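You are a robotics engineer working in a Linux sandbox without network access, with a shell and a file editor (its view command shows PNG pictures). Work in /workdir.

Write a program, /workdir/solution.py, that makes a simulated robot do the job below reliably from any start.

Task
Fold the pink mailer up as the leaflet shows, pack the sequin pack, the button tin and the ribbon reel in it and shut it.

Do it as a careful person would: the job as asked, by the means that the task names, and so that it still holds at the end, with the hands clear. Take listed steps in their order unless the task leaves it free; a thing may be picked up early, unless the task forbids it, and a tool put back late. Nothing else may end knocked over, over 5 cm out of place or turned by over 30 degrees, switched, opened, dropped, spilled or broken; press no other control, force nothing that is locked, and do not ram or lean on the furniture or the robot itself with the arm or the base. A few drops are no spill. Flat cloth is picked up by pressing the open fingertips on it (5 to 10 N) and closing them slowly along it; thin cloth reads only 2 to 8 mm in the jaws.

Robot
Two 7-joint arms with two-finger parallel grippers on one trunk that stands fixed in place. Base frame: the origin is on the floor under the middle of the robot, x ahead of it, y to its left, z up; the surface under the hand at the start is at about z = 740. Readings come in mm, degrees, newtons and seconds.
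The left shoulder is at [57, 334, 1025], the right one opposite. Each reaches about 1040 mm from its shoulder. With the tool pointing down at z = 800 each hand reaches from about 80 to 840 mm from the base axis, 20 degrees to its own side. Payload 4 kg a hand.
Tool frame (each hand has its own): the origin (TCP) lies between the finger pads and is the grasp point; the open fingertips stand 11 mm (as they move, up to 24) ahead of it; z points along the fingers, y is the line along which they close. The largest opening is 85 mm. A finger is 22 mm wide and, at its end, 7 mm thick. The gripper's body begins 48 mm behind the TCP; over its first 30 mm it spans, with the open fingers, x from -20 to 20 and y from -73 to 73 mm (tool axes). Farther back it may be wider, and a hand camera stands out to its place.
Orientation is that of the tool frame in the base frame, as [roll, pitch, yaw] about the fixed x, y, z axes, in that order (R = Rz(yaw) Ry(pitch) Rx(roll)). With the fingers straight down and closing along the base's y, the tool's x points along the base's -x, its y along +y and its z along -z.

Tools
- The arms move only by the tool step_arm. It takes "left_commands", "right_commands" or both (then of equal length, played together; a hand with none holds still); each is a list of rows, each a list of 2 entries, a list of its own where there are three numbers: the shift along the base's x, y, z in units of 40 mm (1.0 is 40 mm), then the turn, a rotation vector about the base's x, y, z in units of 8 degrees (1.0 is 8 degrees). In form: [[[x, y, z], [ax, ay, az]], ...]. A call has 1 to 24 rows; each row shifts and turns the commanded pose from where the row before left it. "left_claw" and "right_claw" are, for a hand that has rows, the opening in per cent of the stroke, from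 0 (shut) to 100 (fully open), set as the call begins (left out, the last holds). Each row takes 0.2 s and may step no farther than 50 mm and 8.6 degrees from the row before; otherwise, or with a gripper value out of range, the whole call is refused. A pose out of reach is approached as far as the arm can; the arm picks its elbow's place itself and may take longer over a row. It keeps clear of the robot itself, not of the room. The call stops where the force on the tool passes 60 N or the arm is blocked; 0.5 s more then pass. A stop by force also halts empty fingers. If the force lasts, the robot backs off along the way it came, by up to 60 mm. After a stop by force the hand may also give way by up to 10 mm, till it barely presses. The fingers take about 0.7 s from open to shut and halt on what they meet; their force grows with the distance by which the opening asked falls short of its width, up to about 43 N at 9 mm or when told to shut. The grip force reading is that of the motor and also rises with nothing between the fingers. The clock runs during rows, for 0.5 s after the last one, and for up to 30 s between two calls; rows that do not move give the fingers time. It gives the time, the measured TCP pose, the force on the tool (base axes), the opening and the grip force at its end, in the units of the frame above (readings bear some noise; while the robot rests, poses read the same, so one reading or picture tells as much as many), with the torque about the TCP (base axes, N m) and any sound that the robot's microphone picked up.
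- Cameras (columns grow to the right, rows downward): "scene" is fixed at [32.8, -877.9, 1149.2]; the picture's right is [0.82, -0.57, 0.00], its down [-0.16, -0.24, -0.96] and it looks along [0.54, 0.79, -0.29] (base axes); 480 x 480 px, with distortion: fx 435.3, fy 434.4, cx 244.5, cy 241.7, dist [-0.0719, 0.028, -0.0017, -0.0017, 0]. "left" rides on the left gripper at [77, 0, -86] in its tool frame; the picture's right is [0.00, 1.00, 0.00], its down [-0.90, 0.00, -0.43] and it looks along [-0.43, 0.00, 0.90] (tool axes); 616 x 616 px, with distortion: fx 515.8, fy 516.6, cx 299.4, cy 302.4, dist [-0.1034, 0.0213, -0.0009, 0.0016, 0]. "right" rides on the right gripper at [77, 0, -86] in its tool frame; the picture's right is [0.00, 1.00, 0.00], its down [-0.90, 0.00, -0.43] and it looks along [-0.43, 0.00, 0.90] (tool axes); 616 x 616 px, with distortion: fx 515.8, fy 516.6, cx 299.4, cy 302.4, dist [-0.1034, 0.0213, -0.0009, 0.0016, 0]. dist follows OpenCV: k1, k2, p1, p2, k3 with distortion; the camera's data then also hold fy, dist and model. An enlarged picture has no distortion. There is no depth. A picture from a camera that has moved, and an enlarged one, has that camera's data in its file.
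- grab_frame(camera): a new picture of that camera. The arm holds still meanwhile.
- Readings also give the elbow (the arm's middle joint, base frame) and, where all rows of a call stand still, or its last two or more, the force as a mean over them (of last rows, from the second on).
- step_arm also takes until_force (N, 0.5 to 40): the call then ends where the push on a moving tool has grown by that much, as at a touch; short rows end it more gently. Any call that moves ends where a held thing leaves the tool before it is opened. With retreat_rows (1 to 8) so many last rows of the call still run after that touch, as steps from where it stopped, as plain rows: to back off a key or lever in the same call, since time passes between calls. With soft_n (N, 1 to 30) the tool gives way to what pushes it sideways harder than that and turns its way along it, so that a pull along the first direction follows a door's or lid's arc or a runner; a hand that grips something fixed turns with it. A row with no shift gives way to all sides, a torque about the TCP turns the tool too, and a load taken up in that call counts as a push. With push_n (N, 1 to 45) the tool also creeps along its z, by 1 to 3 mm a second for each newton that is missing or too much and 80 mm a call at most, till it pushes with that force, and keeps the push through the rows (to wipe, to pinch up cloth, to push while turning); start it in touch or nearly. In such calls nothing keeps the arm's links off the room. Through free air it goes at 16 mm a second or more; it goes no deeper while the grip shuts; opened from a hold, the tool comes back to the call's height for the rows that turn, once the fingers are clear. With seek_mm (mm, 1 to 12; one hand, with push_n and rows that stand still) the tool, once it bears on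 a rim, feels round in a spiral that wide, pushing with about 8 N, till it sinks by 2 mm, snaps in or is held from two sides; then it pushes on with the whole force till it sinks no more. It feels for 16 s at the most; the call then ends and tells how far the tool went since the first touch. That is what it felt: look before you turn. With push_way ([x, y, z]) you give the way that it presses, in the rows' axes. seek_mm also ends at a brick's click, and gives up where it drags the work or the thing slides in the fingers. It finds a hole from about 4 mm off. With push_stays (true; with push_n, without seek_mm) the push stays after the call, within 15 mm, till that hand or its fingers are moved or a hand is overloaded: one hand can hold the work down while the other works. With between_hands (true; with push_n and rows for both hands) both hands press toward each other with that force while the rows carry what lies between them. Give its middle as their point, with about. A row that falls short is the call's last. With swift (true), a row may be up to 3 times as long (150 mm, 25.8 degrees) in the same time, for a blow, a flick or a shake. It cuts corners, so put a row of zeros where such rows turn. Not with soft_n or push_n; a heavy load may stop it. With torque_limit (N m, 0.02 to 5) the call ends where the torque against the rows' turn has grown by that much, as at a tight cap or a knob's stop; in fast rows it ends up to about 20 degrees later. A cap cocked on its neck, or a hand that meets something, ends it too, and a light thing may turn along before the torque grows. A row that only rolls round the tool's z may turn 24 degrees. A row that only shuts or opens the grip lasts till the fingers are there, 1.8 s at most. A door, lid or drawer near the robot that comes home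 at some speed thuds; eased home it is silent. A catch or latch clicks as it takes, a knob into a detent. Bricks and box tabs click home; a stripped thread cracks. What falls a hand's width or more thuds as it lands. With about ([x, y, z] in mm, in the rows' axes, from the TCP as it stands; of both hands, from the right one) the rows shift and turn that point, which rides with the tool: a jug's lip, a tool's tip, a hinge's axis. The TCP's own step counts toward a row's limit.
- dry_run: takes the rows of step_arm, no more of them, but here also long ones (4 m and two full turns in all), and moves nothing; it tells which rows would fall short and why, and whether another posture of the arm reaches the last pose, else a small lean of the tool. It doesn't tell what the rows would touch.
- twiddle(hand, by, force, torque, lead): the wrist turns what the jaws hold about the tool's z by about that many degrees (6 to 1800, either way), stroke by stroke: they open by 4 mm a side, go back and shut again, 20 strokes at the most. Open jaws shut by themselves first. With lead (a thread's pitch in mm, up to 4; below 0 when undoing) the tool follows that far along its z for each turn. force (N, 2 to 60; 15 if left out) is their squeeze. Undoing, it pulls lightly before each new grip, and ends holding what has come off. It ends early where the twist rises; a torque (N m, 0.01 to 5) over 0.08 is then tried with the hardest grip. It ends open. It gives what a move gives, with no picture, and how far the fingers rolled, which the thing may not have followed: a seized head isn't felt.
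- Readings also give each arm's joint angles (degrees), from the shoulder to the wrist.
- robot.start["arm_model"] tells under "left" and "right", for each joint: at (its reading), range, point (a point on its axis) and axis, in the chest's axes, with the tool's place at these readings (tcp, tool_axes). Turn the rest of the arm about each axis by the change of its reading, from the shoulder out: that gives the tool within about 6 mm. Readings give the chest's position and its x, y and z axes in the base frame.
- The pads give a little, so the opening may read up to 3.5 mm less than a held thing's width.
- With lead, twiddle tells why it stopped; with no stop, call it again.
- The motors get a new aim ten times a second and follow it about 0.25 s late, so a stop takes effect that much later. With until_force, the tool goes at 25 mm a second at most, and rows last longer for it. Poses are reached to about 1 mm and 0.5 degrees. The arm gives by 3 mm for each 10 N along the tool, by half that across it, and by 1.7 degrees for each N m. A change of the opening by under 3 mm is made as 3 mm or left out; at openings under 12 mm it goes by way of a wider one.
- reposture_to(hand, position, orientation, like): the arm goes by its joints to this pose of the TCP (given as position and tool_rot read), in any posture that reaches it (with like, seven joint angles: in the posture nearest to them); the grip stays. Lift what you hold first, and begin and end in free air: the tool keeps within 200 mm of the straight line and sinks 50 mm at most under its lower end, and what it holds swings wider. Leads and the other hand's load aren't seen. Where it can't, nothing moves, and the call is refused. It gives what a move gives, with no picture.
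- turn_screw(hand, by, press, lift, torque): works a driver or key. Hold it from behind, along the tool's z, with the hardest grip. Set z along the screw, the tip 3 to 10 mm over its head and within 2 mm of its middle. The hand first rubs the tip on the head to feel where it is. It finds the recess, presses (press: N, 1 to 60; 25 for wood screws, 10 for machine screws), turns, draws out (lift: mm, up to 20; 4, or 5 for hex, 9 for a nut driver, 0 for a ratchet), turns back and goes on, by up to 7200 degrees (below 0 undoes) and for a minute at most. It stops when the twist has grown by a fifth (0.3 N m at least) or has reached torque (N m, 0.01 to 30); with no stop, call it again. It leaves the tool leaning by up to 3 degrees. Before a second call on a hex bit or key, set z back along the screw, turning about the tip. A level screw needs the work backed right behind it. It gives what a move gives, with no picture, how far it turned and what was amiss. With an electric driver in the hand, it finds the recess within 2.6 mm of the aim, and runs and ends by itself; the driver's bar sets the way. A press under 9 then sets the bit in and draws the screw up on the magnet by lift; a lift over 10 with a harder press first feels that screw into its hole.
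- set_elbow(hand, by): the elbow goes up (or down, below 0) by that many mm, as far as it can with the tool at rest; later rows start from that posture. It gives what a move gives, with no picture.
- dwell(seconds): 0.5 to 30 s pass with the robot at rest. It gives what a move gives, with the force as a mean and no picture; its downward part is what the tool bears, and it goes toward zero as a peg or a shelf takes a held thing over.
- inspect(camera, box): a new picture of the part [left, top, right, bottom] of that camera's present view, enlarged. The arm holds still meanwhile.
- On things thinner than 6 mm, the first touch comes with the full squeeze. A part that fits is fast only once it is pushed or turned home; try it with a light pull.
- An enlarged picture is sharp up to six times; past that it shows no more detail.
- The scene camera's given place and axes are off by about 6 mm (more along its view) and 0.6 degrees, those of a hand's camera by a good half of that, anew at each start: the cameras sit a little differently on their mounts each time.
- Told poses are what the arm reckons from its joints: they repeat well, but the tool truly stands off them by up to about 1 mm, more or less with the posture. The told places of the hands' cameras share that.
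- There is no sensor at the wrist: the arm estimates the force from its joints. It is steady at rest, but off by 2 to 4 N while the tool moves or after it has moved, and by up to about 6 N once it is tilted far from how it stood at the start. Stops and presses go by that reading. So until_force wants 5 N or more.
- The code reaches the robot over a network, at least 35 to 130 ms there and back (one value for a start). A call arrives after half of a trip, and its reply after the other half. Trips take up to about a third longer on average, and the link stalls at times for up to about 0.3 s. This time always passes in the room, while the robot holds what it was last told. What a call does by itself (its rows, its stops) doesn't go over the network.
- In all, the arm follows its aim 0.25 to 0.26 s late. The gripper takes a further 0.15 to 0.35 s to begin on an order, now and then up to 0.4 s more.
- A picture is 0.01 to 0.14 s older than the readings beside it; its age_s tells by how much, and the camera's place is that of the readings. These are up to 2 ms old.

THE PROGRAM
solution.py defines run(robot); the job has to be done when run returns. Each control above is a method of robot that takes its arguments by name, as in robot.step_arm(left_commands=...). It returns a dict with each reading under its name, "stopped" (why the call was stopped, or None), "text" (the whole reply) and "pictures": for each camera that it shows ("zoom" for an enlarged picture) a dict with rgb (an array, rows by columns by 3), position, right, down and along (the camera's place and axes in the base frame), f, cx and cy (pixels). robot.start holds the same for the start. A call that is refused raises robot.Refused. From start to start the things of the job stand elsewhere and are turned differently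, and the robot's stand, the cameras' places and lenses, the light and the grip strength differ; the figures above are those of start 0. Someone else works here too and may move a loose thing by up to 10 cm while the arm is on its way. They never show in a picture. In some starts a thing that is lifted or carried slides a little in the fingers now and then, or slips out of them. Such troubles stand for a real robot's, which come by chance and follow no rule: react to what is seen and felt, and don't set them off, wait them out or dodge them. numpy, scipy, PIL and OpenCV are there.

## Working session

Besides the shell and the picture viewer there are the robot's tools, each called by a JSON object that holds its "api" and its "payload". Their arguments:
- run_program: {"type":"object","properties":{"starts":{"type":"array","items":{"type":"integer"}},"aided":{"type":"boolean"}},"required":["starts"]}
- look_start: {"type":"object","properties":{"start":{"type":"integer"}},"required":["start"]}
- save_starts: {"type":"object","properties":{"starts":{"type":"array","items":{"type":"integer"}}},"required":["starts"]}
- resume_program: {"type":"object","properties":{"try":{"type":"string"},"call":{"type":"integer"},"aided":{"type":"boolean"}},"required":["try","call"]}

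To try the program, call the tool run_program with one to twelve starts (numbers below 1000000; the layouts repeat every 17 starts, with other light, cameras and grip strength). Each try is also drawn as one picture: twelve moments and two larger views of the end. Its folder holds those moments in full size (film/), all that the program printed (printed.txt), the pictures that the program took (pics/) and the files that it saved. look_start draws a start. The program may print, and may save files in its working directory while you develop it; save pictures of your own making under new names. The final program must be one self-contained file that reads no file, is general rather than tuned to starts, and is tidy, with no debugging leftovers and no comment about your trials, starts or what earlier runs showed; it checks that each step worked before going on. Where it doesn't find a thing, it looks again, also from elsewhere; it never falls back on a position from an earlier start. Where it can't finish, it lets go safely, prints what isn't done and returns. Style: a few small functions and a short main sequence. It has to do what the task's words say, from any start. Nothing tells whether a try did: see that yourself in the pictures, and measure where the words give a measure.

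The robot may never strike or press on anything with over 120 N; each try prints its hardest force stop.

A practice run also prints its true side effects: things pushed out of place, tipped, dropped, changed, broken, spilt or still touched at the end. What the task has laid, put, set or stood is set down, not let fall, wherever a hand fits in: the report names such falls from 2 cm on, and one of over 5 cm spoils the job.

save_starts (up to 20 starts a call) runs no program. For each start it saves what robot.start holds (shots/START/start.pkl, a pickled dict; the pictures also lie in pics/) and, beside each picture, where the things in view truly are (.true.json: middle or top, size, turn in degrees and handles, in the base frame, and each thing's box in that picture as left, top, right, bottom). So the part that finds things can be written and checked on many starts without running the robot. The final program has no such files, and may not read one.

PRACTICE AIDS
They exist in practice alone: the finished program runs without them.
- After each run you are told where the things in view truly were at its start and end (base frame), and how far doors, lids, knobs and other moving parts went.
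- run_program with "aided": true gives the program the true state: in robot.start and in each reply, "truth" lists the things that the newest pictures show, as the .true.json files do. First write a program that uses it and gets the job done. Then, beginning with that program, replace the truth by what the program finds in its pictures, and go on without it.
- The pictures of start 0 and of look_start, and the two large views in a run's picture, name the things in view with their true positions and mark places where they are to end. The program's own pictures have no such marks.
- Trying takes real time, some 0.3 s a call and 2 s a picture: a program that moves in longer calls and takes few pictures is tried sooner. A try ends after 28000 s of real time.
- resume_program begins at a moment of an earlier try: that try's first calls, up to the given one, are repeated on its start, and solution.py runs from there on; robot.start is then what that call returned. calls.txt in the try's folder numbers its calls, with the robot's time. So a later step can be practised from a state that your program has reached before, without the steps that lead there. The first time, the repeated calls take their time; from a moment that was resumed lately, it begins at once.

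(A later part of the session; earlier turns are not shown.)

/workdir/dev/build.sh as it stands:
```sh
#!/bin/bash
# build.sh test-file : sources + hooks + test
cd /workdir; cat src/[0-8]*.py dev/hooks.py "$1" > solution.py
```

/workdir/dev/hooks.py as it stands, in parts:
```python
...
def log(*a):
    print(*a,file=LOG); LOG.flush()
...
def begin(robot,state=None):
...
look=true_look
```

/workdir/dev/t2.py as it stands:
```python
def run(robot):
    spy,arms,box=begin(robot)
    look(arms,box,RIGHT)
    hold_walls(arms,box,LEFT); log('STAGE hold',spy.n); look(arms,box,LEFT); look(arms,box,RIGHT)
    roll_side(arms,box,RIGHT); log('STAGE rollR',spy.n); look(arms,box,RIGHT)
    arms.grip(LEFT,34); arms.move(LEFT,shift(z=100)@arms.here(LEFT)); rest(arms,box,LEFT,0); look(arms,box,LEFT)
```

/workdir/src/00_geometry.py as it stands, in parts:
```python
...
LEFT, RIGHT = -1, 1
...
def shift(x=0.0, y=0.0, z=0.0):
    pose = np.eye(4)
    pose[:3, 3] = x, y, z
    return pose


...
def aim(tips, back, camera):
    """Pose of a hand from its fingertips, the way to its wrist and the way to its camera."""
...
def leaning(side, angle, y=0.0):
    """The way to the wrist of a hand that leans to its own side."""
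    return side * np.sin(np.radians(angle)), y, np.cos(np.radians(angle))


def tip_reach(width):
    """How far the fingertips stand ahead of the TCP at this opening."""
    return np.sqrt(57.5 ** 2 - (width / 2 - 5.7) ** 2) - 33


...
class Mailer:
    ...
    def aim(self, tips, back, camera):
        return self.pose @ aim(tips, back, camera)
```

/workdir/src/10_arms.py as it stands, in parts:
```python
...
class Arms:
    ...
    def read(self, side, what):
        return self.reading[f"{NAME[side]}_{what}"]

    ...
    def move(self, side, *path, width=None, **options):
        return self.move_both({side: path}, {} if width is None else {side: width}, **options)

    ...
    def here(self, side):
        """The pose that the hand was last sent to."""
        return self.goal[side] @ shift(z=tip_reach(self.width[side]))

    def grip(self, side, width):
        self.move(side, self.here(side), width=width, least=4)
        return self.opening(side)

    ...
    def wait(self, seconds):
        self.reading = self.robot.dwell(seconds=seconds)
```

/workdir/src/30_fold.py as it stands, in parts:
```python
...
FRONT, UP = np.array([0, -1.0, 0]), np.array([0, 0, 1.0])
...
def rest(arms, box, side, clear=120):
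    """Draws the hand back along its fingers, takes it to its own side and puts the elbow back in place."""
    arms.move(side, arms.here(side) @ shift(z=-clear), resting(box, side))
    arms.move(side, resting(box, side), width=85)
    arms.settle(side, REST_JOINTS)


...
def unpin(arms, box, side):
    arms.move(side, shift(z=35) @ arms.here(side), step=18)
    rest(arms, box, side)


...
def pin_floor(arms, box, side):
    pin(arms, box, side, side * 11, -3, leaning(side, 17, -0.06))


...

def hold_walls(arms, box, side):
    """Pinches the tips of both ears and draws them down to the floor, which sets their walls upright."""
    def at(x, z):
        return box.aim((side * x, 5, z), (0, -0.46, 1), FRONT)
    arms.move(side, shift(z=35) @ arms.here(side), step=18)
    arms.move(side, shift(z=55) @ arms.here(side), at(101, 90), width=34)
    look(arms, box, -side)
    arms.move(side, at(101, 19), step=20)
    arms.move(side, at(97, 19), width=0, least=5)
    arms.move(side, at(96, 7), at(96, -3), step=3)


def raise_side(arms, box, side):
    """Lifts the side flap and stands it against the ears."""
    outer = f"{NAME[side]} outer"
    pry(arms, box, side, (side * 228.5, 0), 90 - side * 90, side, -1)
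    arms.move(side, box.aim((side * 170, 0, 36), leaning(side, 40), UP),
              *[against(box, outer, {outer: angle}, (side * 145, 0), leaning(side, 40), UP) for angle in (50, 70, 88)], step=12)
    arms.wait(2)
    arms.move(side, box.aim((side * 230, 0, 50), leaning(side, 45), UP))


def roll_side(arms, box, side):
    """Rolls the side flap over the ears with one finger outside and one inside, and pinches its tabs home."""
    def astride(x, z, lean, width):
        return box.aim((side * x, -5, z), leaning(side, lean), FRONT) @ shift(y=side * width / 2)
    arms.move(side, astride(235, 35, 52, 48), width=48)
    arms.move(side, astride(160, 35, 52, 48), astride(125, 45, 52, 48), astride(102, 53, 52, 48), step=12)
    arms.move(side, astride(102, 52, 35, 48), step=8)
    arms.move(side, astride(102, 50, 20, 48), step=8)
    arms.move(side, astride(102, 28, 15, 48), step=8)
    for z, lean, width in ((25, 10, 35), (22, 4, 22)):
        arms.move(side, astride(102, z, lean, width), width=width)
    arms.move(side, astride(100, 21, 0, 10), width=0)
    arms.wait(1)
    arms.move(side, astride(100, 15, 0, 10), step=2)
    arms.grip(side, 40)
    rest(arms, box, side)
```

```bash
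cd /workdir && cut -c1-220 runs/018_start15/log.txt
```

```text
1 look M539,0,741,-92,0 F=82 B=79 lid=1 Lfe=82 Lbe=78 Rt=8 Ri=2 Ro=44 Rfe=82 Rbe=80
2 hold_walls t239 l(-10,-5,20) F-1,0,-1 r(232,-2,50) F1,-0,-1 M538,0,741,-92,0 Lw=5
3 hold_walls t241 l(-102,2,90) F0,0,0 w33.9 
4 look 
5 hold_walls t242 l(-101,1,19) F-1,0,1 
6 hold_walls t244 l(-98,2,19) F-1,1,-1 w3.1 M537,0,742,-93,0 Lfe=86 Lbe=86
7 hold_walls t247 l(-96,2,7) F-2,-4,19 M537,0,741,-93,0 F=92 B=89 Lfe=88 Lbe=88 Ro=40
STAGE hold 7
8 look 
9 look 
10 roll_side t250 r(221,-5,54) F2,-0,2 w48.7 Rfe=88
11 roll_side t253 r(89,-5,73) F5,0,-1 M537,0,742,-93,0 Rt=28 Ri=13 Ro=90 Rw=1 Rfe=90 Rbe=90
12 roll_side t254 r(83,-5,67) F3,0,2 M537,0,741,-93,0 Rt=51
13 roll_side t255 r(79,-6,60) F3,-1,3 Rt=68 Ri=16
14 roll_side t256 r(73,-5,49) F-5,-2,18 Rt=70 Ri=23
15 roll_side t258 l(-97,1,7) F-1,-0,2 r(83,-5,37) F1,1,1 w56.8 Rt=81 Ri=19 Ro=80 Rbe=89 stopped in row 1 (right hand): the held thing left the tool; the commanded pose is now the measured one
16 roll_side t259 r(86,-4,32) F1,-1,3 w57.7 M537,-1,741,-93,0 Ri=20 stopped in row 1 (right hand): the held thing left the tool; the commanded pose is now the measured one
17 roll_side t261 r(92,-4,28) F1,1,4 w58.0 M538,-2,741,-93,0 Rt=85 Ri=24 Ro=78 stopped in row 1 (right hand): the held thing left the tool; the commanded pose is now the measured one
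18 roll_side t262 l(-94,2,8) F-1,-0,0 
19 roll_side t264 r(92,-4,27) F1,2,4 M537,-1,741,-93,0 stopped in row 4 (right hand): the held thing left the tool; the commanded pose is now the measured one
20 roll_side t270 r(91,-4,26) F0,0,5 w58.5 M538,-1,741,-93,0
21 rest t273 r(226,-21,198) F1,-0,1 M539,-1,742,-92,0 F=91 Lfe=90 Lbe=90 Ri=10 Rfe=88
22 rest t275 r(226,-22,197) F2,-0,1 w85.1 M539,-1,741,-92,0 Rt=50
23 rest t277 r(225,-20,201) F1,-1,0 M539,-1,742,-92,0
STAGE rollR 23
24 look 
25 run t279 l(-95,1,8) F-1,-1,-1 w33.9 M539,-1,741,-92,0 F=84 B=82 Lfe=82 Lbe=78
26 run t280 l(-95,2,108) F-1,0,-1 
27 rest t284 l(-225,-19,200) F1,1,1 Ro=49 Rfe=82 Rbe=80
28 rest t285 l(-226,-20,199) F-1,1,-0 w84.8 
29 rest t286 l(-225,-20,199) F-0,1,-0 
30 look 
```

```bash
cd /workdir && sed -i 's/at(101, 19), step=20/at(101, 14.5), step=20/; s/at(97, 19), width=0/at(97, 14.5), width=0/' src/30_fold.py && dev/build.sh dev/t2.py
```

```text
(no output)
```

{"api": "resume_program", "payload": {"try": "017_start15", "call": 112, "aided": true}}

```text
start 15: the program ran to its end; ended at 281 s after 30 calls; force stops 0; side effects: none; picture: runs/019_start15/film.png
truly, at the start (base frame, mm): pink mailer middle [530.0, -3.0, 741.0], turned -94.0 degrees; sequin pack middle [460.0, 423.0, 748.0], turned 19.0 degrees; pink mailer inside top [534.0, -4.0, 743.0], turned -94.0 degrees; button tin middle [371.0, -319.0, 748.0], turned 6.0 degrees; ribbon reel middle [487.0, -328.0, 748.0], turned 5.0 degrees; pink mailer left inner wall middle [544.0, 195.0, 741.0], turned to 0.0 degrees (shut 90.0, open 0.0); pink mailer left wall top middle [542.0, 161.0, 741.0], turned to 0.0 degrees (shut 90.0, open 0.0); pink mailer left outer wall middle [539.0, 126.0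, 741.0], turned to -0.0 degrees (shut 90.0, open 0.0); pink mailer left front ear middle [450.0, 124.0, 741.0], turned to -0.0 degrees (shut 90.0, open 0.0); pink mailer left back ear middle [627.0, 111.0, 741.0], turned to 0.0 degrees (shut 90.0, open 0.0); pink mailer right inner wall middle [516.0, -202.0, 741.0], turned to 0.0 degrees (shut 90.0, open 0.0); pink mailer front wall middle [440.0, 3.0, 741.0], turned to 0.0 degrees (shut 90.0, open 0.0); pink mailer right wall top middle [518.0, -168.0, 741.0], turned to 0.0 degrees (shut 90.0, open 0.0); pink mailer right outer wall middle [521.0, -133.0, 741.0], turned to -0.0 degrees (shut 90.0, open 0.0); pink mailer left lid wing middle [717.0, 94.0, 741.0], turned to 0.0 degrees (shut 90.0, open 0.0); pink mailer right front ear middle [432.0, -118.0, 741.0], turned to -0.0 degrees (shut 90.0, open 0.0)
truly, at the end (base frame, mm): pink mailer middle [538.0, 0.0, 742.0], turned -93.0 degrees; sequin pack middle [460.0, 423.0, 748.0], turned 19.0 degrees; pink mailer inside top [542.0, 0.0, 743.0], turned -93.0 degrees; button tin middle [371.0, -319.0, 748.0], turned 6.0 degrees; ribbon reel middle [487.0, -328.0, 748.0], turned 5.0 degrees; pink mailer left lid wing middle [616.0, 106.0, 862.0], turned to 4.8 degrees (shut 90.0, open 0.0); pink mailer right lid wing middle [605.0, -115.0, 862.0], turned to 1.3 degrees (shut 90.0, open 0.0); pink mailer right wall top middle [530.0, -138.0, 793.0], turned to 51.7 degrees (shut 90.0, open 0.0); pink mailer right inner wall middle [531.0, -109.0, 808.0], turned to 56.9 degrees (shut 90.0, open 0.0); pink mailer left inner wall middle [549.0, 199.0, 742.0], turned to -0.0 degrees (shut 90.0, open 0.0); pink mailer right outer wall middle [531.0, -119.0, 766.0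], turned to 49.9 degrees (shut 90.0, open 0.0); pink mailer left wall top middle [547.0, 164.0, 741.0], turned to 0.0 degrees (shut 90.0, open 0.0); pink mailer right front ear middle [496.0, -97.0, 774.0], turned to 81.9 degrees (shut 90.0, open 0.0); pink mailer left front ear middle [507.0, 100.0, 774.0], turned to 81.6 degrees (shut 90.0, open 0.0); pink mailer left back ear middle [581.0, 98.0, 775.0], turned to 78.5 degrees (shut 90.0, open 0.0); pink mailer right back ear middle [569.0, -101.0, 775.0], turned to 80.4 degrees (shut 90.0, open 0.0)
truly, parts that move: pink mailer left inner wall turns from 90 (shut) to 0 (open) degrees: 0 at the start, 0 to 0 on the way, -0 at the end; pink mailer left wall top turns from 90 (shut) to 0 (open) degrees: 0 at the start, 0 to 0 on the way, 0 at the end; pink mailer left outer wall turns from 90 (shut) to 0 (open) degrees: -0 at the start, -0 to 0.4 on the way, -0 at the end; pink mailer left front ear turns from 90 (shut) to 0 (open) degrees: -0 at the start, -0 to 89.4 on the way, 81.6 at the end; pink mailer left back ear turns from 90 (shut) to 0 (open) degrees: 0 at the start, 0 to 88.9 on the way, 78.5 at the end; pink mailer right inner wall turns from 90 (shut) to 0 (open) degrees: 0 at the start, 0 to 102.1 on the way, 56.9 at the end; pink mailer front wall turns from 90 (shut) to 0 (open) degrees: 0 at the start, 0 to 87.9 on the way, 84.1 at the end; pink mailer right wall top turns from 90 (shut) to 0 (open) degrees: 0 at the start, 0 to 93.8 on the way, 51.7 at the end
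```

```bash
cd /workdir && tail -n +5 runs/019_start15/log.txt | cut -c1-220
```

```text
5 hold_walls t242 l(-102,2,14) F-1,-0,0 
6 hold_walls t244 l(-98,3,14) F-1,0,-1 w3.1 M537,0,742,-94,0 Lfe=87 Lbe=87
7 hold_walls t246 l(-96,2,7) F-4,-5,19 M537,0,741,-94,0 F=88 B=85 Lfe=89 Lbe=89 Ro=41
STAGE hold 7
8 look 
9 look 
10 roll_side t250 r(221,-5,54) F2,0,1 w48.7 Rfe=83
11 roll_side t253 r(89,-5,73) F5,0,-0 M537,0,742,-94,0 Rt=28 Ri=13 Ro=90 Rfe=90 Rbe=90
12 roll_side t254 r(83,-5,67) F3,0,2 M538,0,741,-94,0 Rt=52
13 roll_side t255 r(80,-6,60) F3,-1,2 Rt=76 Ri=11
14 roll_side t256 r(79,-5,36) F1,0,2 Rt=94 Ri=28
15 roll_side t258 r(83,-6,29) F-3,1,0 w35.6 Ri=49
16 roll_side t259 r(89,-5,24) F-4,-1,-1 w22.4 Ri=69 Ro=89
17 roll_side t260 r(90,-5,24) F-4,0,4 w19.9 Rt=87 Ri=79
18 roll_side t262 Rt=85 Ri=81
19 roll_side t263 r(91,-5,25) F-1,-2,14 
20 roll_side t266 r(95,-5,15) F-0,1,-0 w40.0 Rt=72 Ri=102
21 rest t269 r(225,-19,200) F1,0,1 Rt=52 Ri=57 Rfe=85 Rbe=82
22 rest t270 r(225,-20,200) F2,-1,1 w85.1 
23 rest t272 r(225,-20,200) F1,1,2 
STAGE rollR 23
24 look Rw=1
25 run t274 l(-96,1,5) F-1,-1,13 w37.2 M538,0,741,-93,0 F=84 B=83 Lfe=82 Lbe=81
26 run t276 l(-98,-1,96) F-1,-0,-1 M538,0,742,-93,0 Lbe=78
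27 rest t279 l(-225,-24,200) F-0,1,-1 Ro=50 Rfe=82 Rbe=80
28 rest t280 l(-225,-23,199) F-1,1,0 w85.1 
29 rest t281 l(-225,-20,199) F-0,0,-1 
30 look 
```

```bash
cd /workdir && python3 - <<'EOF'
s=open('src/30_fold.py').read()
i=s.index('    arms.move(side, astride(102, 28, 15, 48), step=8)')
s=s[:i]+'''    arms.move(side, astride(102, 26, 10, 48), step=8)
    arms.move(side, astride(103, 14, -2, 37), width=37, least=2)
    arms.move(side, astride(108, 14, -9, 32), width=32)
    arms.move(side, astride(100, 11, 1, 10), width=0, least=2)
    arms.wait(1)
    arms.move(side, astride(100, 4, 0, 10), step=2)
    arms.grip(side, 40)
    rest(arms, box, side)
'''
open('src/30_fold.py','w').write(s)
EOF
dev/build.sh dev/t2.py; cat > dev/t3.py <<'EOF'
def run(robot):
    spy,arms,box=begin(robot)
    look(arms,box,LEFT)
    roll_side(arms,box,RIGHT); log('STAGE rollR',spy.n); look(arms,box,RIGHT)
    arms.grip(LEFT,34); arms.move(LEFT,shift(z=100)@arms.here(LEFT)); rest(arms,box,LEFT,0); look(arms,box,LEFT)
EOF
dev/build.sh dev/t3.py; sed -n '118,122p' runs/019_start15/calls.txt
```

```text
118 244.2 s step_arm
119 246.2 s step_arm
120 246.2 s grab_frame
121 246.3 s grab_frame
122 249.8 s step_arm
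```

{"api": "resume_program", "payload": {"try": "019_start15", "call": 119, "aided": true}}

```text
start 15: the program ran to its end; ended at 283 s after 22 calls; force stops 0; side effects: none; picture: runs/020_start15/film.png
truly, at the start (base frame, mm): pink mailer middle [530.0, -3.0, 741.0], turned -94.0 degrees; sequin pack middle [460.0, 423.0, 748.0], turned 19.0 degrees; pink mailer inside top [534.0, -4.0, 743.0], turned -94.0 degrees; button tin middle [371.0, -319.0, 748.0], turned 6.0 degrees; ribbon reel middle [487.0, -328.0, 748.0], turned 5.0 degrees; pink mailer left inner wall middle [544.0, 195.0, 741.0], turned to 0.0 degrees (shut 90.0, open 0.0); pink mailer left wall top middle [542.0, 161.0, 741.0], turned to 0.0 degrees (shut 90.0, open 0.0); pink mailer left outer wall middle [539.0, 126.0, 741.0], turned to -0.0 degrees (shut 90.0, open 0.0); pink mailer left front ear middle [450.0, 124.0, 741.0], turned to -0.0 degrees (shut 90.0, open 0.0); pink mailer left back ear middle [627.0, 111.0, 741.0], turned to 0.0 degrees (shut 90.0, open 0.0); pink mailer right inner wall middle [516.0, -202.0, 741.0], turned to 0.0 degrees (shut 90.0, open 0.0); pink mailer front wall middle [440.0, 3.0, 741.0], turned to 0.0 degrees (shut 90.0, open 0.0); pink mailer right wall top middle [518.0, -168.0, 741.0], turned to 0.0 degrees (shut 90.0, open 0.0); pink mailer right outer wall middle [521.0, -133.0, 741.0], turned to -0.0 degrees (shut 90.0, open 0.0); pink mailer left lid wing middle [717.0, 94.0, 741.0], turned to 0.0 degrees (shut 90.0, open 0.0); pink mailer right front ear middle [432.0, -118.0, 741.0], turned to -0.0 degrees (shut 90.0, open 0.0)
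truly, at the end (base frame, mm): pink mailer middle [539.0, 0.0, 741.0], turned -93.0 degrees; sequin pack middle [460.0, 423.0, 748.0], turned 19.0 degrees; pink mailer inside top [543.0, 0.0, 743.0], turned -93.0 degrees; button tin middle [371.0, -319.0, 748.0], turned 6.0 degrees; ribbon reel middle [487.0, -328.0, 748.0], turned 5.0 degrees; pink mailer left lid wing middle [614.0, 106.0, 862.0], turned to 4.8 degrees (shut 90.0, open 0.0); pink mailer right lid wing middle [603.0, -114.0, 862.0], turned to 1.3 degrees (shut 90.0, open 0.0); pink mailer right wall top middle [534.0, -95.0, 805.0], turned to 74.8 degrees (shut 90.0, open 0.0); pink mailer left inner wall middle [550.0, 199.0, 742.0], turned to -0.0 degrees (shut 90.0, open 0.0); pink mailer left wall top middle [548.0, 165.0, 742.0], turned to 0.1 degrees (shut 90.0, open 0.0); pink mailer left front ear middle [510.0, 101.0, 773.0], turned to 81.7 degrees (shut 90.0, open 0.0); pink mailer right outer wall middle [534.0, -98.0, 773.0], turned to 89.7 degrees (shut 90.0, open 0.0); pink mailer right front ear middle [500.0, -93.0, 773.0], turned to 89.5 degrees (shut 90.0, open 0.0); pink mailer right inner wall middle [534.0, -91.0, 775.0], turned to 104.3 degrees (shut 90.0, open 0.0); pink mailer left back ear middle [581.0, 98.0, 774.0], turned to 78.5 degrees (shut 90.0, open 0.0); pink mailer right back ear middle [570.0, -97.0, 774.0], turned to 89.5 degrees (shut 90.0, open 0.0)
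truly, parts that move: pink mailer left inner wall turns from 90 (shut) to 0 (open) degrees: 0 at the start, 0 to 0 on the way, -0 at the end; pink mailer left wall top turns from 90 (shut) to 0 (open) degrees: 0 at the start, 0 to 0.1 on the way, 0.1 at the end; pink mailer left outer wall turns from 90 (shut) to 0 (open) degrees: -0 at the start, -0 to 0.4 on the way, -0 at the end; pink mailer left front ear turns from 90 (shut) to 0 (open) degrees: -0 at the start, -0 to 89.4 on the way, 81.7 at the end; pink mailer left back ear turns from 90 (shut) to 0 (open) degrees: 0 at the start, 0 to 88.9 on the way, 78.5 at the end; pink mailer right inner wall turns from 90 (shut) to 0 (open) degrees: 0 at the start, 0 to 109.5 on the way, 104.3 at the end; pink mailer front wall turns from 90 (shut) to 0 (open) degrees: 0 at the start, 0 to 87.9 on the way, 87.3 at the end; pink mailer right wall top turns from 90 (shut) to 0 (open) degrees: 0 at the start, 0 to 93.8 on the way, 74.8 at the end
```

```bash
cd /workdir && cut -c1-220 runs/020_start15/log.txt
```

```text
1 look M537,0,741,-94,0 F=88 B=85 Lw=5 Lfe=89 Lbe=89 Rt=8 Ri=2 Ro=41
2 roll_side t250 l(-96,1,7) F-3,-5,20 r(220,-5,54) F3,-0,2 w48.7 Rfe=83
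3 roll_side t253 r(88,-5,73) F4,0,0 M537,0,742,-94,0 Rt=29 Ri=13 Ro=90 Rw=1 Rfe=90
4 roll_side t254 r(83,-5,67) F3,1,1 M538,0,741,-94,0 Rt=54
5 roll_side t255 r(80,-5,59) F3,-1,2 Rt=77 Ri=11
6 roll_side t257 r(78,-4,33) F1,1,2 Rt=94 Ri=32
7 roll_side t259 r(84,-5,14) F-2,-1,0 w37.2 Ri=60
8 roll_side t260 r(91,-6,12) F-3,0,1 w33.3 Rt=92 Ri=71 Ro=89
9 roll_side t262 l(-94,1,7) F-2,-2,3 r(97,-5,11) F0,1,2 w9.2 M538,-2,742,-94,0 Rt=71 Ri=110 stopped in row 2 (right hand): the held thing left the tool; the commanded pose is now the measured one
10 roll_side t263 
11 roll_side t265 r(96,-5,11) F7,-3,16 M538,-1,741,-94,0 Ro=90
12 roll_side t267 r(94,-5,4) F-1,0,-0 w40.3 M539,-2,741,-93,0 Rt=74 Ri=105
13 rest t271 r(224,-19,201) F-0,-2,1 
14 rest t272 r(225,-19,200) F1,1,3 w85.1 
15 rest t273 r(225,-19,200) F1,1,1 
STAGE rollR 15
16 look 
17 run t275 l(-96,2,8) F-1,-1,2 w33.9 M539,0,741,-93,0 Lfe=82 Lbe=78
18 run t277 l(-96,1,107) F-0,0,-0 
19 rest t280 l(-225,-19,200) F-0,1,-0 Rbe=90
20 rest t282 l(-225,-19,200) F-1,1,0 w85.1 
21 rest t283 l(-225,-20,200) F1,1,0 
22 look 
```

```bash
cd /workdir && python3 - <<'EOF'
import cv2,glob,numpy as np,pickle
a=cv2.imread(sorted(glob.glob('/workdir/runs/020_start15/pics/*left.png'))[-1]); b=cv2.imread(sorted(glob.glob('/workdir/runs/020_start15/pics/*right.png'))[-1])
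c=cv2.resize(a[0:200,200:440],None,fx=3.08,fy=3.08,interpolation=cv2.INTER_CUBIC)
cv2.imwrite('/workdir/dev/a.png',np.hstack([a,c[:616]]))
d=pickle.load(open('runs/020_start15/look022.pkl','rb')); print(d['angles']); print(d['fresh']['pink mailer right inner wall'])
EOF
grep -il -E "click|sound" runs/020_start15/*.txt; tail -5 runs/020_start15/calls.txt
```

```text
{'front': 87.3, 'back': 84.1, 'lid': 0.6, 'tuck': 0.1, 'left top': 0.1, 'left inner': -0.0, 'left outer': -0.0, 'left wing': 4.8, 'left front ear': 81.7, 'left back ear': 78.5, 'right top': 74.8, 'right inner': 104.3, 'right outer': 89.7, 'right wing': 1.3, 'right front ear': 89.5, 'right back ear': 89.5}
{'name': 'pink mailer right inner wall', 'centre': [534.0, -91.0, 775.0], 'handles': [[534.0, -91.0, 752.0]], 'moves': 'turns', 'axis': [-1.0, 0.06, 0.0], 'pivot': [534.0, -92.0, 806.0], 'now': 104.3, 'shut_open': [90.0, 0.0]}
137 276.6 s step_arm
138 280.2 s step_arm
139 281.7 s step_arm
140 282.7 s reposture_to
141 282.7 s grab_frame
```

View /workdir/dev/a.png

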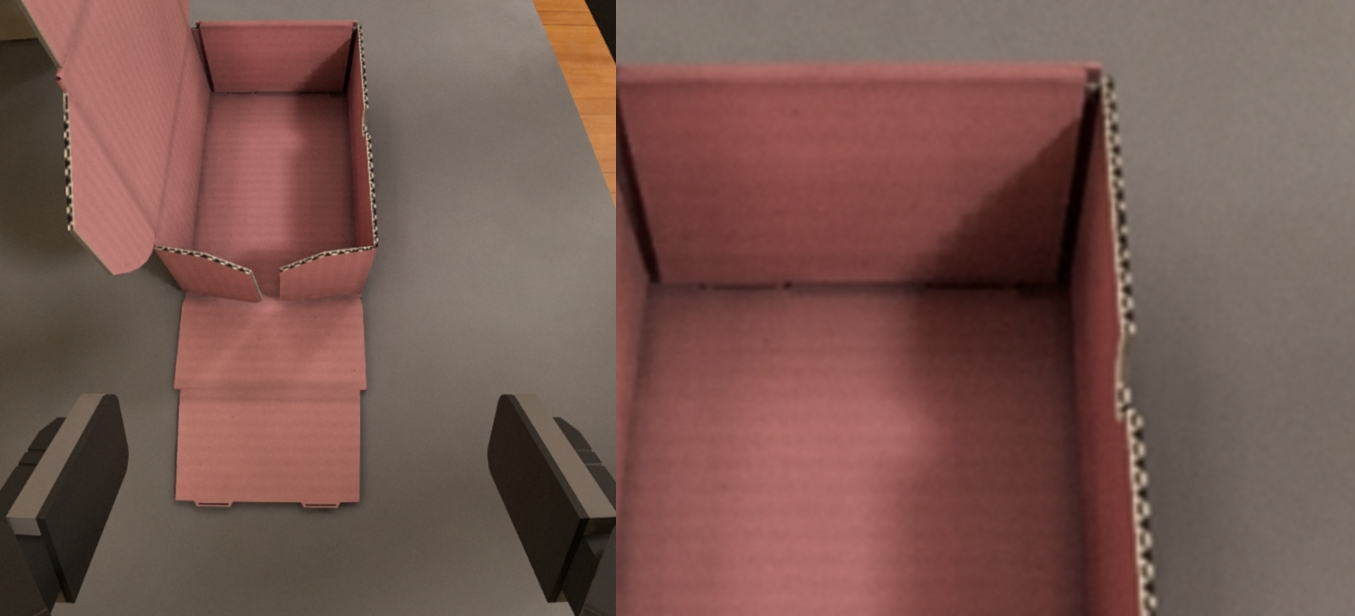

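```bash
cd /workdir && python3 - <<'EOF'
s=open('src/30_fold.py').read()
i=s.index('def hold_walls'); j=s.index('def raise_side'); k=s.index('def roll_side')
s=s[:i]+'''def at_ears(box, side, x, z):
    return box.aim((side * x, 5, z), (0, -0.46, 1), FRONT)


def draw_ears(arms, box, side, by):
    """Pinches the tips of both ears and draws them down till the fingers bear on the floor.

    That turns the front and the back wall upright, by about a degree for each mm.
    """
    arms.move(side, at_ears(box, side, 98, 7.6 + by), step=20)
    arms.move(side, at_ears(box, side, 96, 7.6 + by), width=0, least=4)
    arms.move(side, at_ears(box, side, 96, 7), at_ears(box, side, 96, -3), step=4)


def hold_ears(arms, box, side):
    arms.move(side, shift(z=35) @ arms.here(side), step=18)
    arms.move(side, shift(z=55) @ arms.here(side), at_ears(box, side, 101, 90), width=34)
    look(arms, box, -side)
    draw_ears(arms, box, side, 4)


'''+s[j:k]+'''def astride(box, side, x, z, lean, width):
    """The hand over a side wall, with the tip of its outer finger at x and z."""
    return box.aim((side * x, -5, z), leaning(side, lean), FRONT) @ shift(y=side * width / 2)


def roll_side(arms, box, side):
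    """Rolls the side flap over the ears, with one finger outside the wall and one inside."""
    arms.move(side, astride(box, side, 235, 35, 52, 48), width=48)
    arms.move(side, *[astride(box, side, x, z, 52, 48) for x, z in ((160, 35), (125, 45), (102, 53))], step=12)
    arms.move(side, *[astride(box, side, 102, z, lean, 48) for z, lean in ((52, 35), (50, 20), (26, 10))], step=8)
    arms.move(side, astride(box, side, 103, 14, -2, 37), width=37, least=2)
    arms.move(side, astride(box, side, 108, 14, -9, 34), width=34)


def lock_side(arms, box, side):
    """Pinches the wall, with the inner finger rising so that the tabs ride over the floor, and draws them into their slots."""
    arms.move(side, astride(box, side, 100, 11, 1, 10), width=0, least=2)
    arms.move(side, astride(box, side, 100, 11, 0, 10), least=3)
    arms.move(side, astride(box, side, 100, 0, 0, 10), step=2)
    arms.move(side, astride(box, side, 100, 11, 0, 10), width=30, least=4)
'''
open('src/30_fold.py','w').write(s)
EOF
cat > dev/t2.py <<'EOF'
def run(robot):
    spy,arms,box=begin(robot)
    look(arms,box,RIGHT)
    arms.goal[LEFT]=box.aim((-11,-3,-15),leaning(LEFT,17,-0.06),FRONT)@shift(z=-tip_reach(0))
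    hold_ears(arms,box,LEFT); log('STAGE hold',spy.n)
    roll_side(arms,box,RIGHT); log('STAGE rollR',spy.n)
    arms.move(LEFT,at_ears(box,LEFT,96,8),step=6); arms.grip(LEFT,16); draw_ears(arms,box,LEFT,12); log('STAGE drawn',spy.n)
    lock_side(arms,box,RIGHT); rest(arms,box,RIGHT); look(arms,box,RIGHT)
    arms.move(LEFT,at_ears(box,LEFT,96,9),step=6); arms.grip(LEFT,34); arms.move(LEFT,shift(z=100)@arms.here(LEFT)); rest(arms,box,LEFT,0); look(arms,box,LEFT); log('STAGE lockR',spy.n)
    pin_floor(arms,box,RIGHT); look(arms,box,LEFT); raise_side(arms,box,LEFT); log('STAGE raiseL',spy.n); roll_side(arms,box,LEFT); log('STAGE rollL',spy.n); lock_side(arms,box,LEFT)
    rest(arms,box,LEFT); unpin(arms,box,RIGHT); look(arms,box,LEFT); look(arms,box,RIGHT); log('STAGE lockL',spy.n)
EOF
dev/build.sh dev/t2.py
```

```text
(no output)
```

{"api": "resume_program", "payload": {"try": "017_start15", "call": 112, "aided": true}}

```text
start 15: the program ran to its end; ended at 337 s after 62 calls; force stops 0; side effects: none; picture: runs/021_start15/film.png
truly, at the start (base frame, mm): pink mailer middle [530.0, -3.0, 741.0], turned -94.0 degrees; sequin pack middle [460.0, 423.0, 748.0], turned 19.0 degrees; pink mailer inside top [534.0, -4.0, 743.0], turned -94.0 degrees; button tin middle [371.0, -319.0, 748.0], turned 6.0 degrees; ribbon reel middle [487.0, -328.0, 748.0], turned 5.0 degrees; pink mailer left inner wall middle [544.0, 195.0, 741.0], turned to 0.0 degrees (shut 90.0, open 0.0); pink mailer left wall top middle [542.0, 161.0, 741.0], turned to 0.0 degrees (shut 90.0, open 0.0); pink mailer left outer wall middle [539.0, 126.0, 741.0], turned to -0.0 degrees (shut 90.0, open 0.0); pink mailer left front ear middle [450.0, 124.0,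 741.0], turned to -0.0 degrees (shut 90.0, open 0.0); pink mailer left back ear middle [627.0, 111.0, 741.0], turned to 0.0 degrees (shut 90.0, open 0.0); pink mailer right inner wall middle [516.0, -202.0, 741.0], turned to 0.0 degrees (shut 90.0, open 0.0); pink mailer front wall middle [440.0, 3.0, 741.0], turned to 0.0 degrees (shut 90.0, open 0.0); pink mailer right wall top middle [518.0, -168.0, 741.0], turned to 0.0 degrees (shut 90.0, open 0.0); pink mailer right outer wall middle [521.0, -133.0, 741.0], turned to -0.0 degrees (shut 90.0, open 0.0); pink mailer left lid wing middle [717.0, 94.0, 741.0], turned to 0.0 degrees (shut 90.0, open 0.0); pink mailer right front ear middle [432.0, -118.0, 741.0], turned to -0.0 degrees (shut 90.0, open 0.0)
truly, at the end (base frame, mm): pink mailer middle [542.0, -2.0, 741.0], turned -93.0 degrees; pink mailer inside top [546.0, -2.0, 743.0], turned -93.0 degrees; button tin middle [371.0, -319.0, 748.0], turned 6.0 degrees; ribbon reel middle [487.0, -328.0, 748.0], turned 5.0 degrees; pink mailer right lid wing middle [600.0, -115.0, 863.0], turned to 1.1 degrees (shut 90.0, open 0.0); pink mailer left lid wing middle [609.0, 105.0, 863.0], turned to 8.9 degrees (shut 90.0, open 0.0); pink mailer right wall top middle [535.0, -140.0, 794.0], turned to 40.2 degrees (shut 90.0, open 0.0); pink mailer right inner wall middle [536.0, -112.0, 811.0], turned to 63.3 degrees (shut 90.0, open 0.0); pink mailer left wall top middle [547.0, 93.0, 805.0], turned to 80.4 degrees (shut 90.0, open 0.0); pink mailer right outer wall middle [536.0, -120.0, 766.0], turned to 50.7 degrees (shut 90.0, open 0.0); pink mailer right front ear middle [503.0, -97.0, 773.0], turned to 84.7 degrees (shut 90.0, open 0.0); pink mailer left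 outer wall middle [547.0, 97.0, 773.0], turned to 89.6 degrees (shut 90.0, open 0.0); pink mailer left front ear middle [513.0, 95.0, 773.0], turned to 89.5 degrees (shut 90.0, open 0.0); pink mailer left inner wall middle [547.0, 90.0, 775.0], turned to 98.9 degrees (shut 90.0, open 0.0); pink mailer right back ear middle [571.0, -101.0, 773.0], turned to 84.5 degrees (shut 90.0, open 0.0); pink mailer left back ear middle [581.0, 91.0, 773.0], turned to 89.5 degrees (shut 90.0, open 0.0)
truly, parts that move: pink mailer left inner wall turns from 90 (shut) to 0 (open) degrees: 0 at the start, 0 to 109.8 on the way, 98.9 at the end; pink mailer left wall top turns from 90 (shut) to 0 (open) degrees: 0 at the start, 0 to 96.2 on the way, 80.4 at the end; pink mailer left outer wall turns from 90 (shut) to 0 (open) degrees: -0 at the start, -0 to 90.4 on the way, 89.6 at the end; pink mailer left front ear turns from 90 (shut) to 0 (open) degrees: -0 at the start, -0 to 91.1 on the way, 89.5 at the end; pink mailer left back ear turns from 90 (shut) to 0 (open) degrees: 0 at the start, 0 to 90.8 on the way, 89.5 at the end; pink mailer right inner wall turns from 90 (shut) to 0 (open) degrees: 0 at the start, 0 to 110.7 on the way, 63.3 at the end; pink mailer front wall turns from 90 (shut) to 0 (open) degrees: 0 at the start, 0 to 91.4 on the way, 87.4 at the end; pink mailer right wall top turns from 90 (shut) to 0 (open) degrees: 0 at the start, 0 to 73.9 on the way, 40.2 at the end
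```

```bash
cd /workdir && grep -v " rest " runs/021_start15/log.txt | cut -c1-220
```

```text
1 look M539,0,741,-92,0 F=82 B=79 lid=1 Lw=5 Lfe=82 Lbe=78 Rt=8 Ri=2 Ro=44 Rfe=82 Rbe=80
2 hold_ears t239 l(-10,-5,20) F-1,1,-1 r(232,-2,50) F2,-0,-1 M538,0,741,-92,0
3 hold_ears t241 l(-101,3,90) F-0,0,-1 w33.9 
4 look 
5 draw_ears t242 l(-97,3,11) F-1,-1,1 
6 draw_ears t244 l(-95,3,11) F-0,1,-0 w3.1 M537,-2,742,-93,0 Lfe=88 Lbe=88
7 draw_ears t246 l(-93,3,7) F-2,-5,18 M537,-1,741,-93,0 F=85 B=82 Lfe=90 Lbe=90
STAGE hold 7
8 roll_side t249 r(221,-5,54) F3,-0,0 w48.7 
9 roll_side t252 r(89,-5,73) F5,-1,1 M537,-1,742,-93,0 Rt=28 Ri=13 Ro=91 Rfe=92 Rbe=92
10 roll_side t255 r(78,-5,34) F4,1,5 M537,-1,741,-93,0 Rt=74 Ri=60 Rfe=90
11 roll_side t256 l(-93,2,7) F-2,-0,2 r(84,-6,14) F-0,-1,-0 w36.7 M537,-1,742,-93,0 Ri=79 Ro=89 stopped in row 2 (right hand): the held thing left the tool; the commanded pose is now the measured one
12 roll_side t258 r(91,-4,12) F0,-0,2 w33.6 M538,-2,741,-92,0 Ri=89
STAGE rollR 12
13 run t258 l(-95,5,7) F-0,-1,1 M539,0,742,-93,0 Rt=73 Ri=91 Rbe=90
14 run t260 l(-96,7,7) F-1,-1,-0 w16.0 M539,0,741,-93,0 Lfe=82 Lbe=82
15 draw_ears t261 l(-98,5,19) F-0,-1,-0 Lbe=80
16 draw_ears t263 l(-96,6,19) F-2,-1,1 w3.1 Lfe=89 Lbe=89
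17 draw_ears t265 l(-94,7,8) F-1,-6,22 F=91 B=91 Lfe=91 Lbe=91
STAGE drawn 17
18 lock_side t266 r(95,-4,11) F-2,-0,-0 w9.5 M540,-1,742,-93,0 Rt=69 Ri=111
19 lock_side t267 r(95,-4,11) F-1,0,-0 
20 lock_side t269 r(95,-4,10) F2,-4,18 M540,-1,741,-93,0
21 lock_side t270 r(95,-5,11) F-2,1,-2 w30.8 M540,-1,742,-93,0 Rt=67 Ri=101
25 look Rw=1
26 run t278 l(-96,6,8) F-0,-1,-1 M543,1,742,-93,0 Ri=63
27 run t280 l(-96,6,9) F-0,-1,-0 w33.9 M543,0,741,-93,0 F=86 Lfe=82 Lbe=79
28 run t281 l(-97,6,108) F-1,1,-1 
32 look 
STAGE lockR 32
33 pin t290 r(10,-3,20) F-0,-0,0 w0.0 
34 pin t291 r(10,-2,3) F9,-8,32 Rt=56 Ri=74 Ro=84 Rfe=89
35 look 
36 pry t294 l(-254,-1,21) F-1,0,1 w19.9 M543,1,741,-93,0
37 pry t295 l(-246,-1,0) F-1,-1,2 
38 pry t296 l(-241,-1,0) F-13,-1,2 
39 pry t297 l(-240,-1,11) F-12,-1,-1 Lt=5 Li=5
40 pry t300 l(-232,-0,9) F-5,1,1 Lt=8 Li=8 Lo=2
41 pry t302 l(-212,-0,33) F-1,3,-1 B=86 Lt=11 Li=10 Lo=16 Rt=54 Ri=76
42 raise_side t304 l(-110,-0,48) F-2,0,-0 M544,0,741,-93,0 F=85 Lt=7 Li=2 Lo=88 Lw=9 Lfe=89 Lbe=89 Rt=53 Ri=77
43 raise_side t307 
44 raise_side t308 l(-230,-0,50) F1,0,0 Lo=44 Lfe=82 Lbe=82
STAGE raiseL 44
45 roll_side t311 l(-220,-5,54) F1,1,-1 w47.9 M544,1,741,-93,0
46 roll_side t314 l(-88,-5,74) F-3,2,-0 Lt=28 Li=13 Lo=90 Lfe=90 Lbe=90
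47 roll_side t317 l(-77,-6,32) F-0,-0,3 Lt=96 Li=30
48 roll_side t318 l(-87,-4,19) F-8,-3,10 w38.4 Li=56
49 roll_side t319 l(-95,-2,22) F-14,-4,19 w36.1 Li=66 Lo=89
STAGE rollL 49
50 lock_side t320 l(-91,-4,17) F3,2,8 w17.9 Lt=78 Li=92 Rt=52 Ri=78
51 lock_side t321 l(-95,-4,17) F-1,-1,9 Lt=70 Li=110
52 lock_side t323 l(-95,-4,15) F-4,-3,26 Lt=80 Li=100 Lo=90 heard: click, click
53 lock_side t324 l(-94,-6,11) F-1,-0,-2 w30.5 F=86 Li=99
57 unpin t331 r(11,-3,20) F0,-1,1 M542,-2,741,-93,0 B=87 Rt=46 Ri=72 Ro=74 Rfe=88
61 look Rbe=84
62 look 
STAGE lockL 62
```

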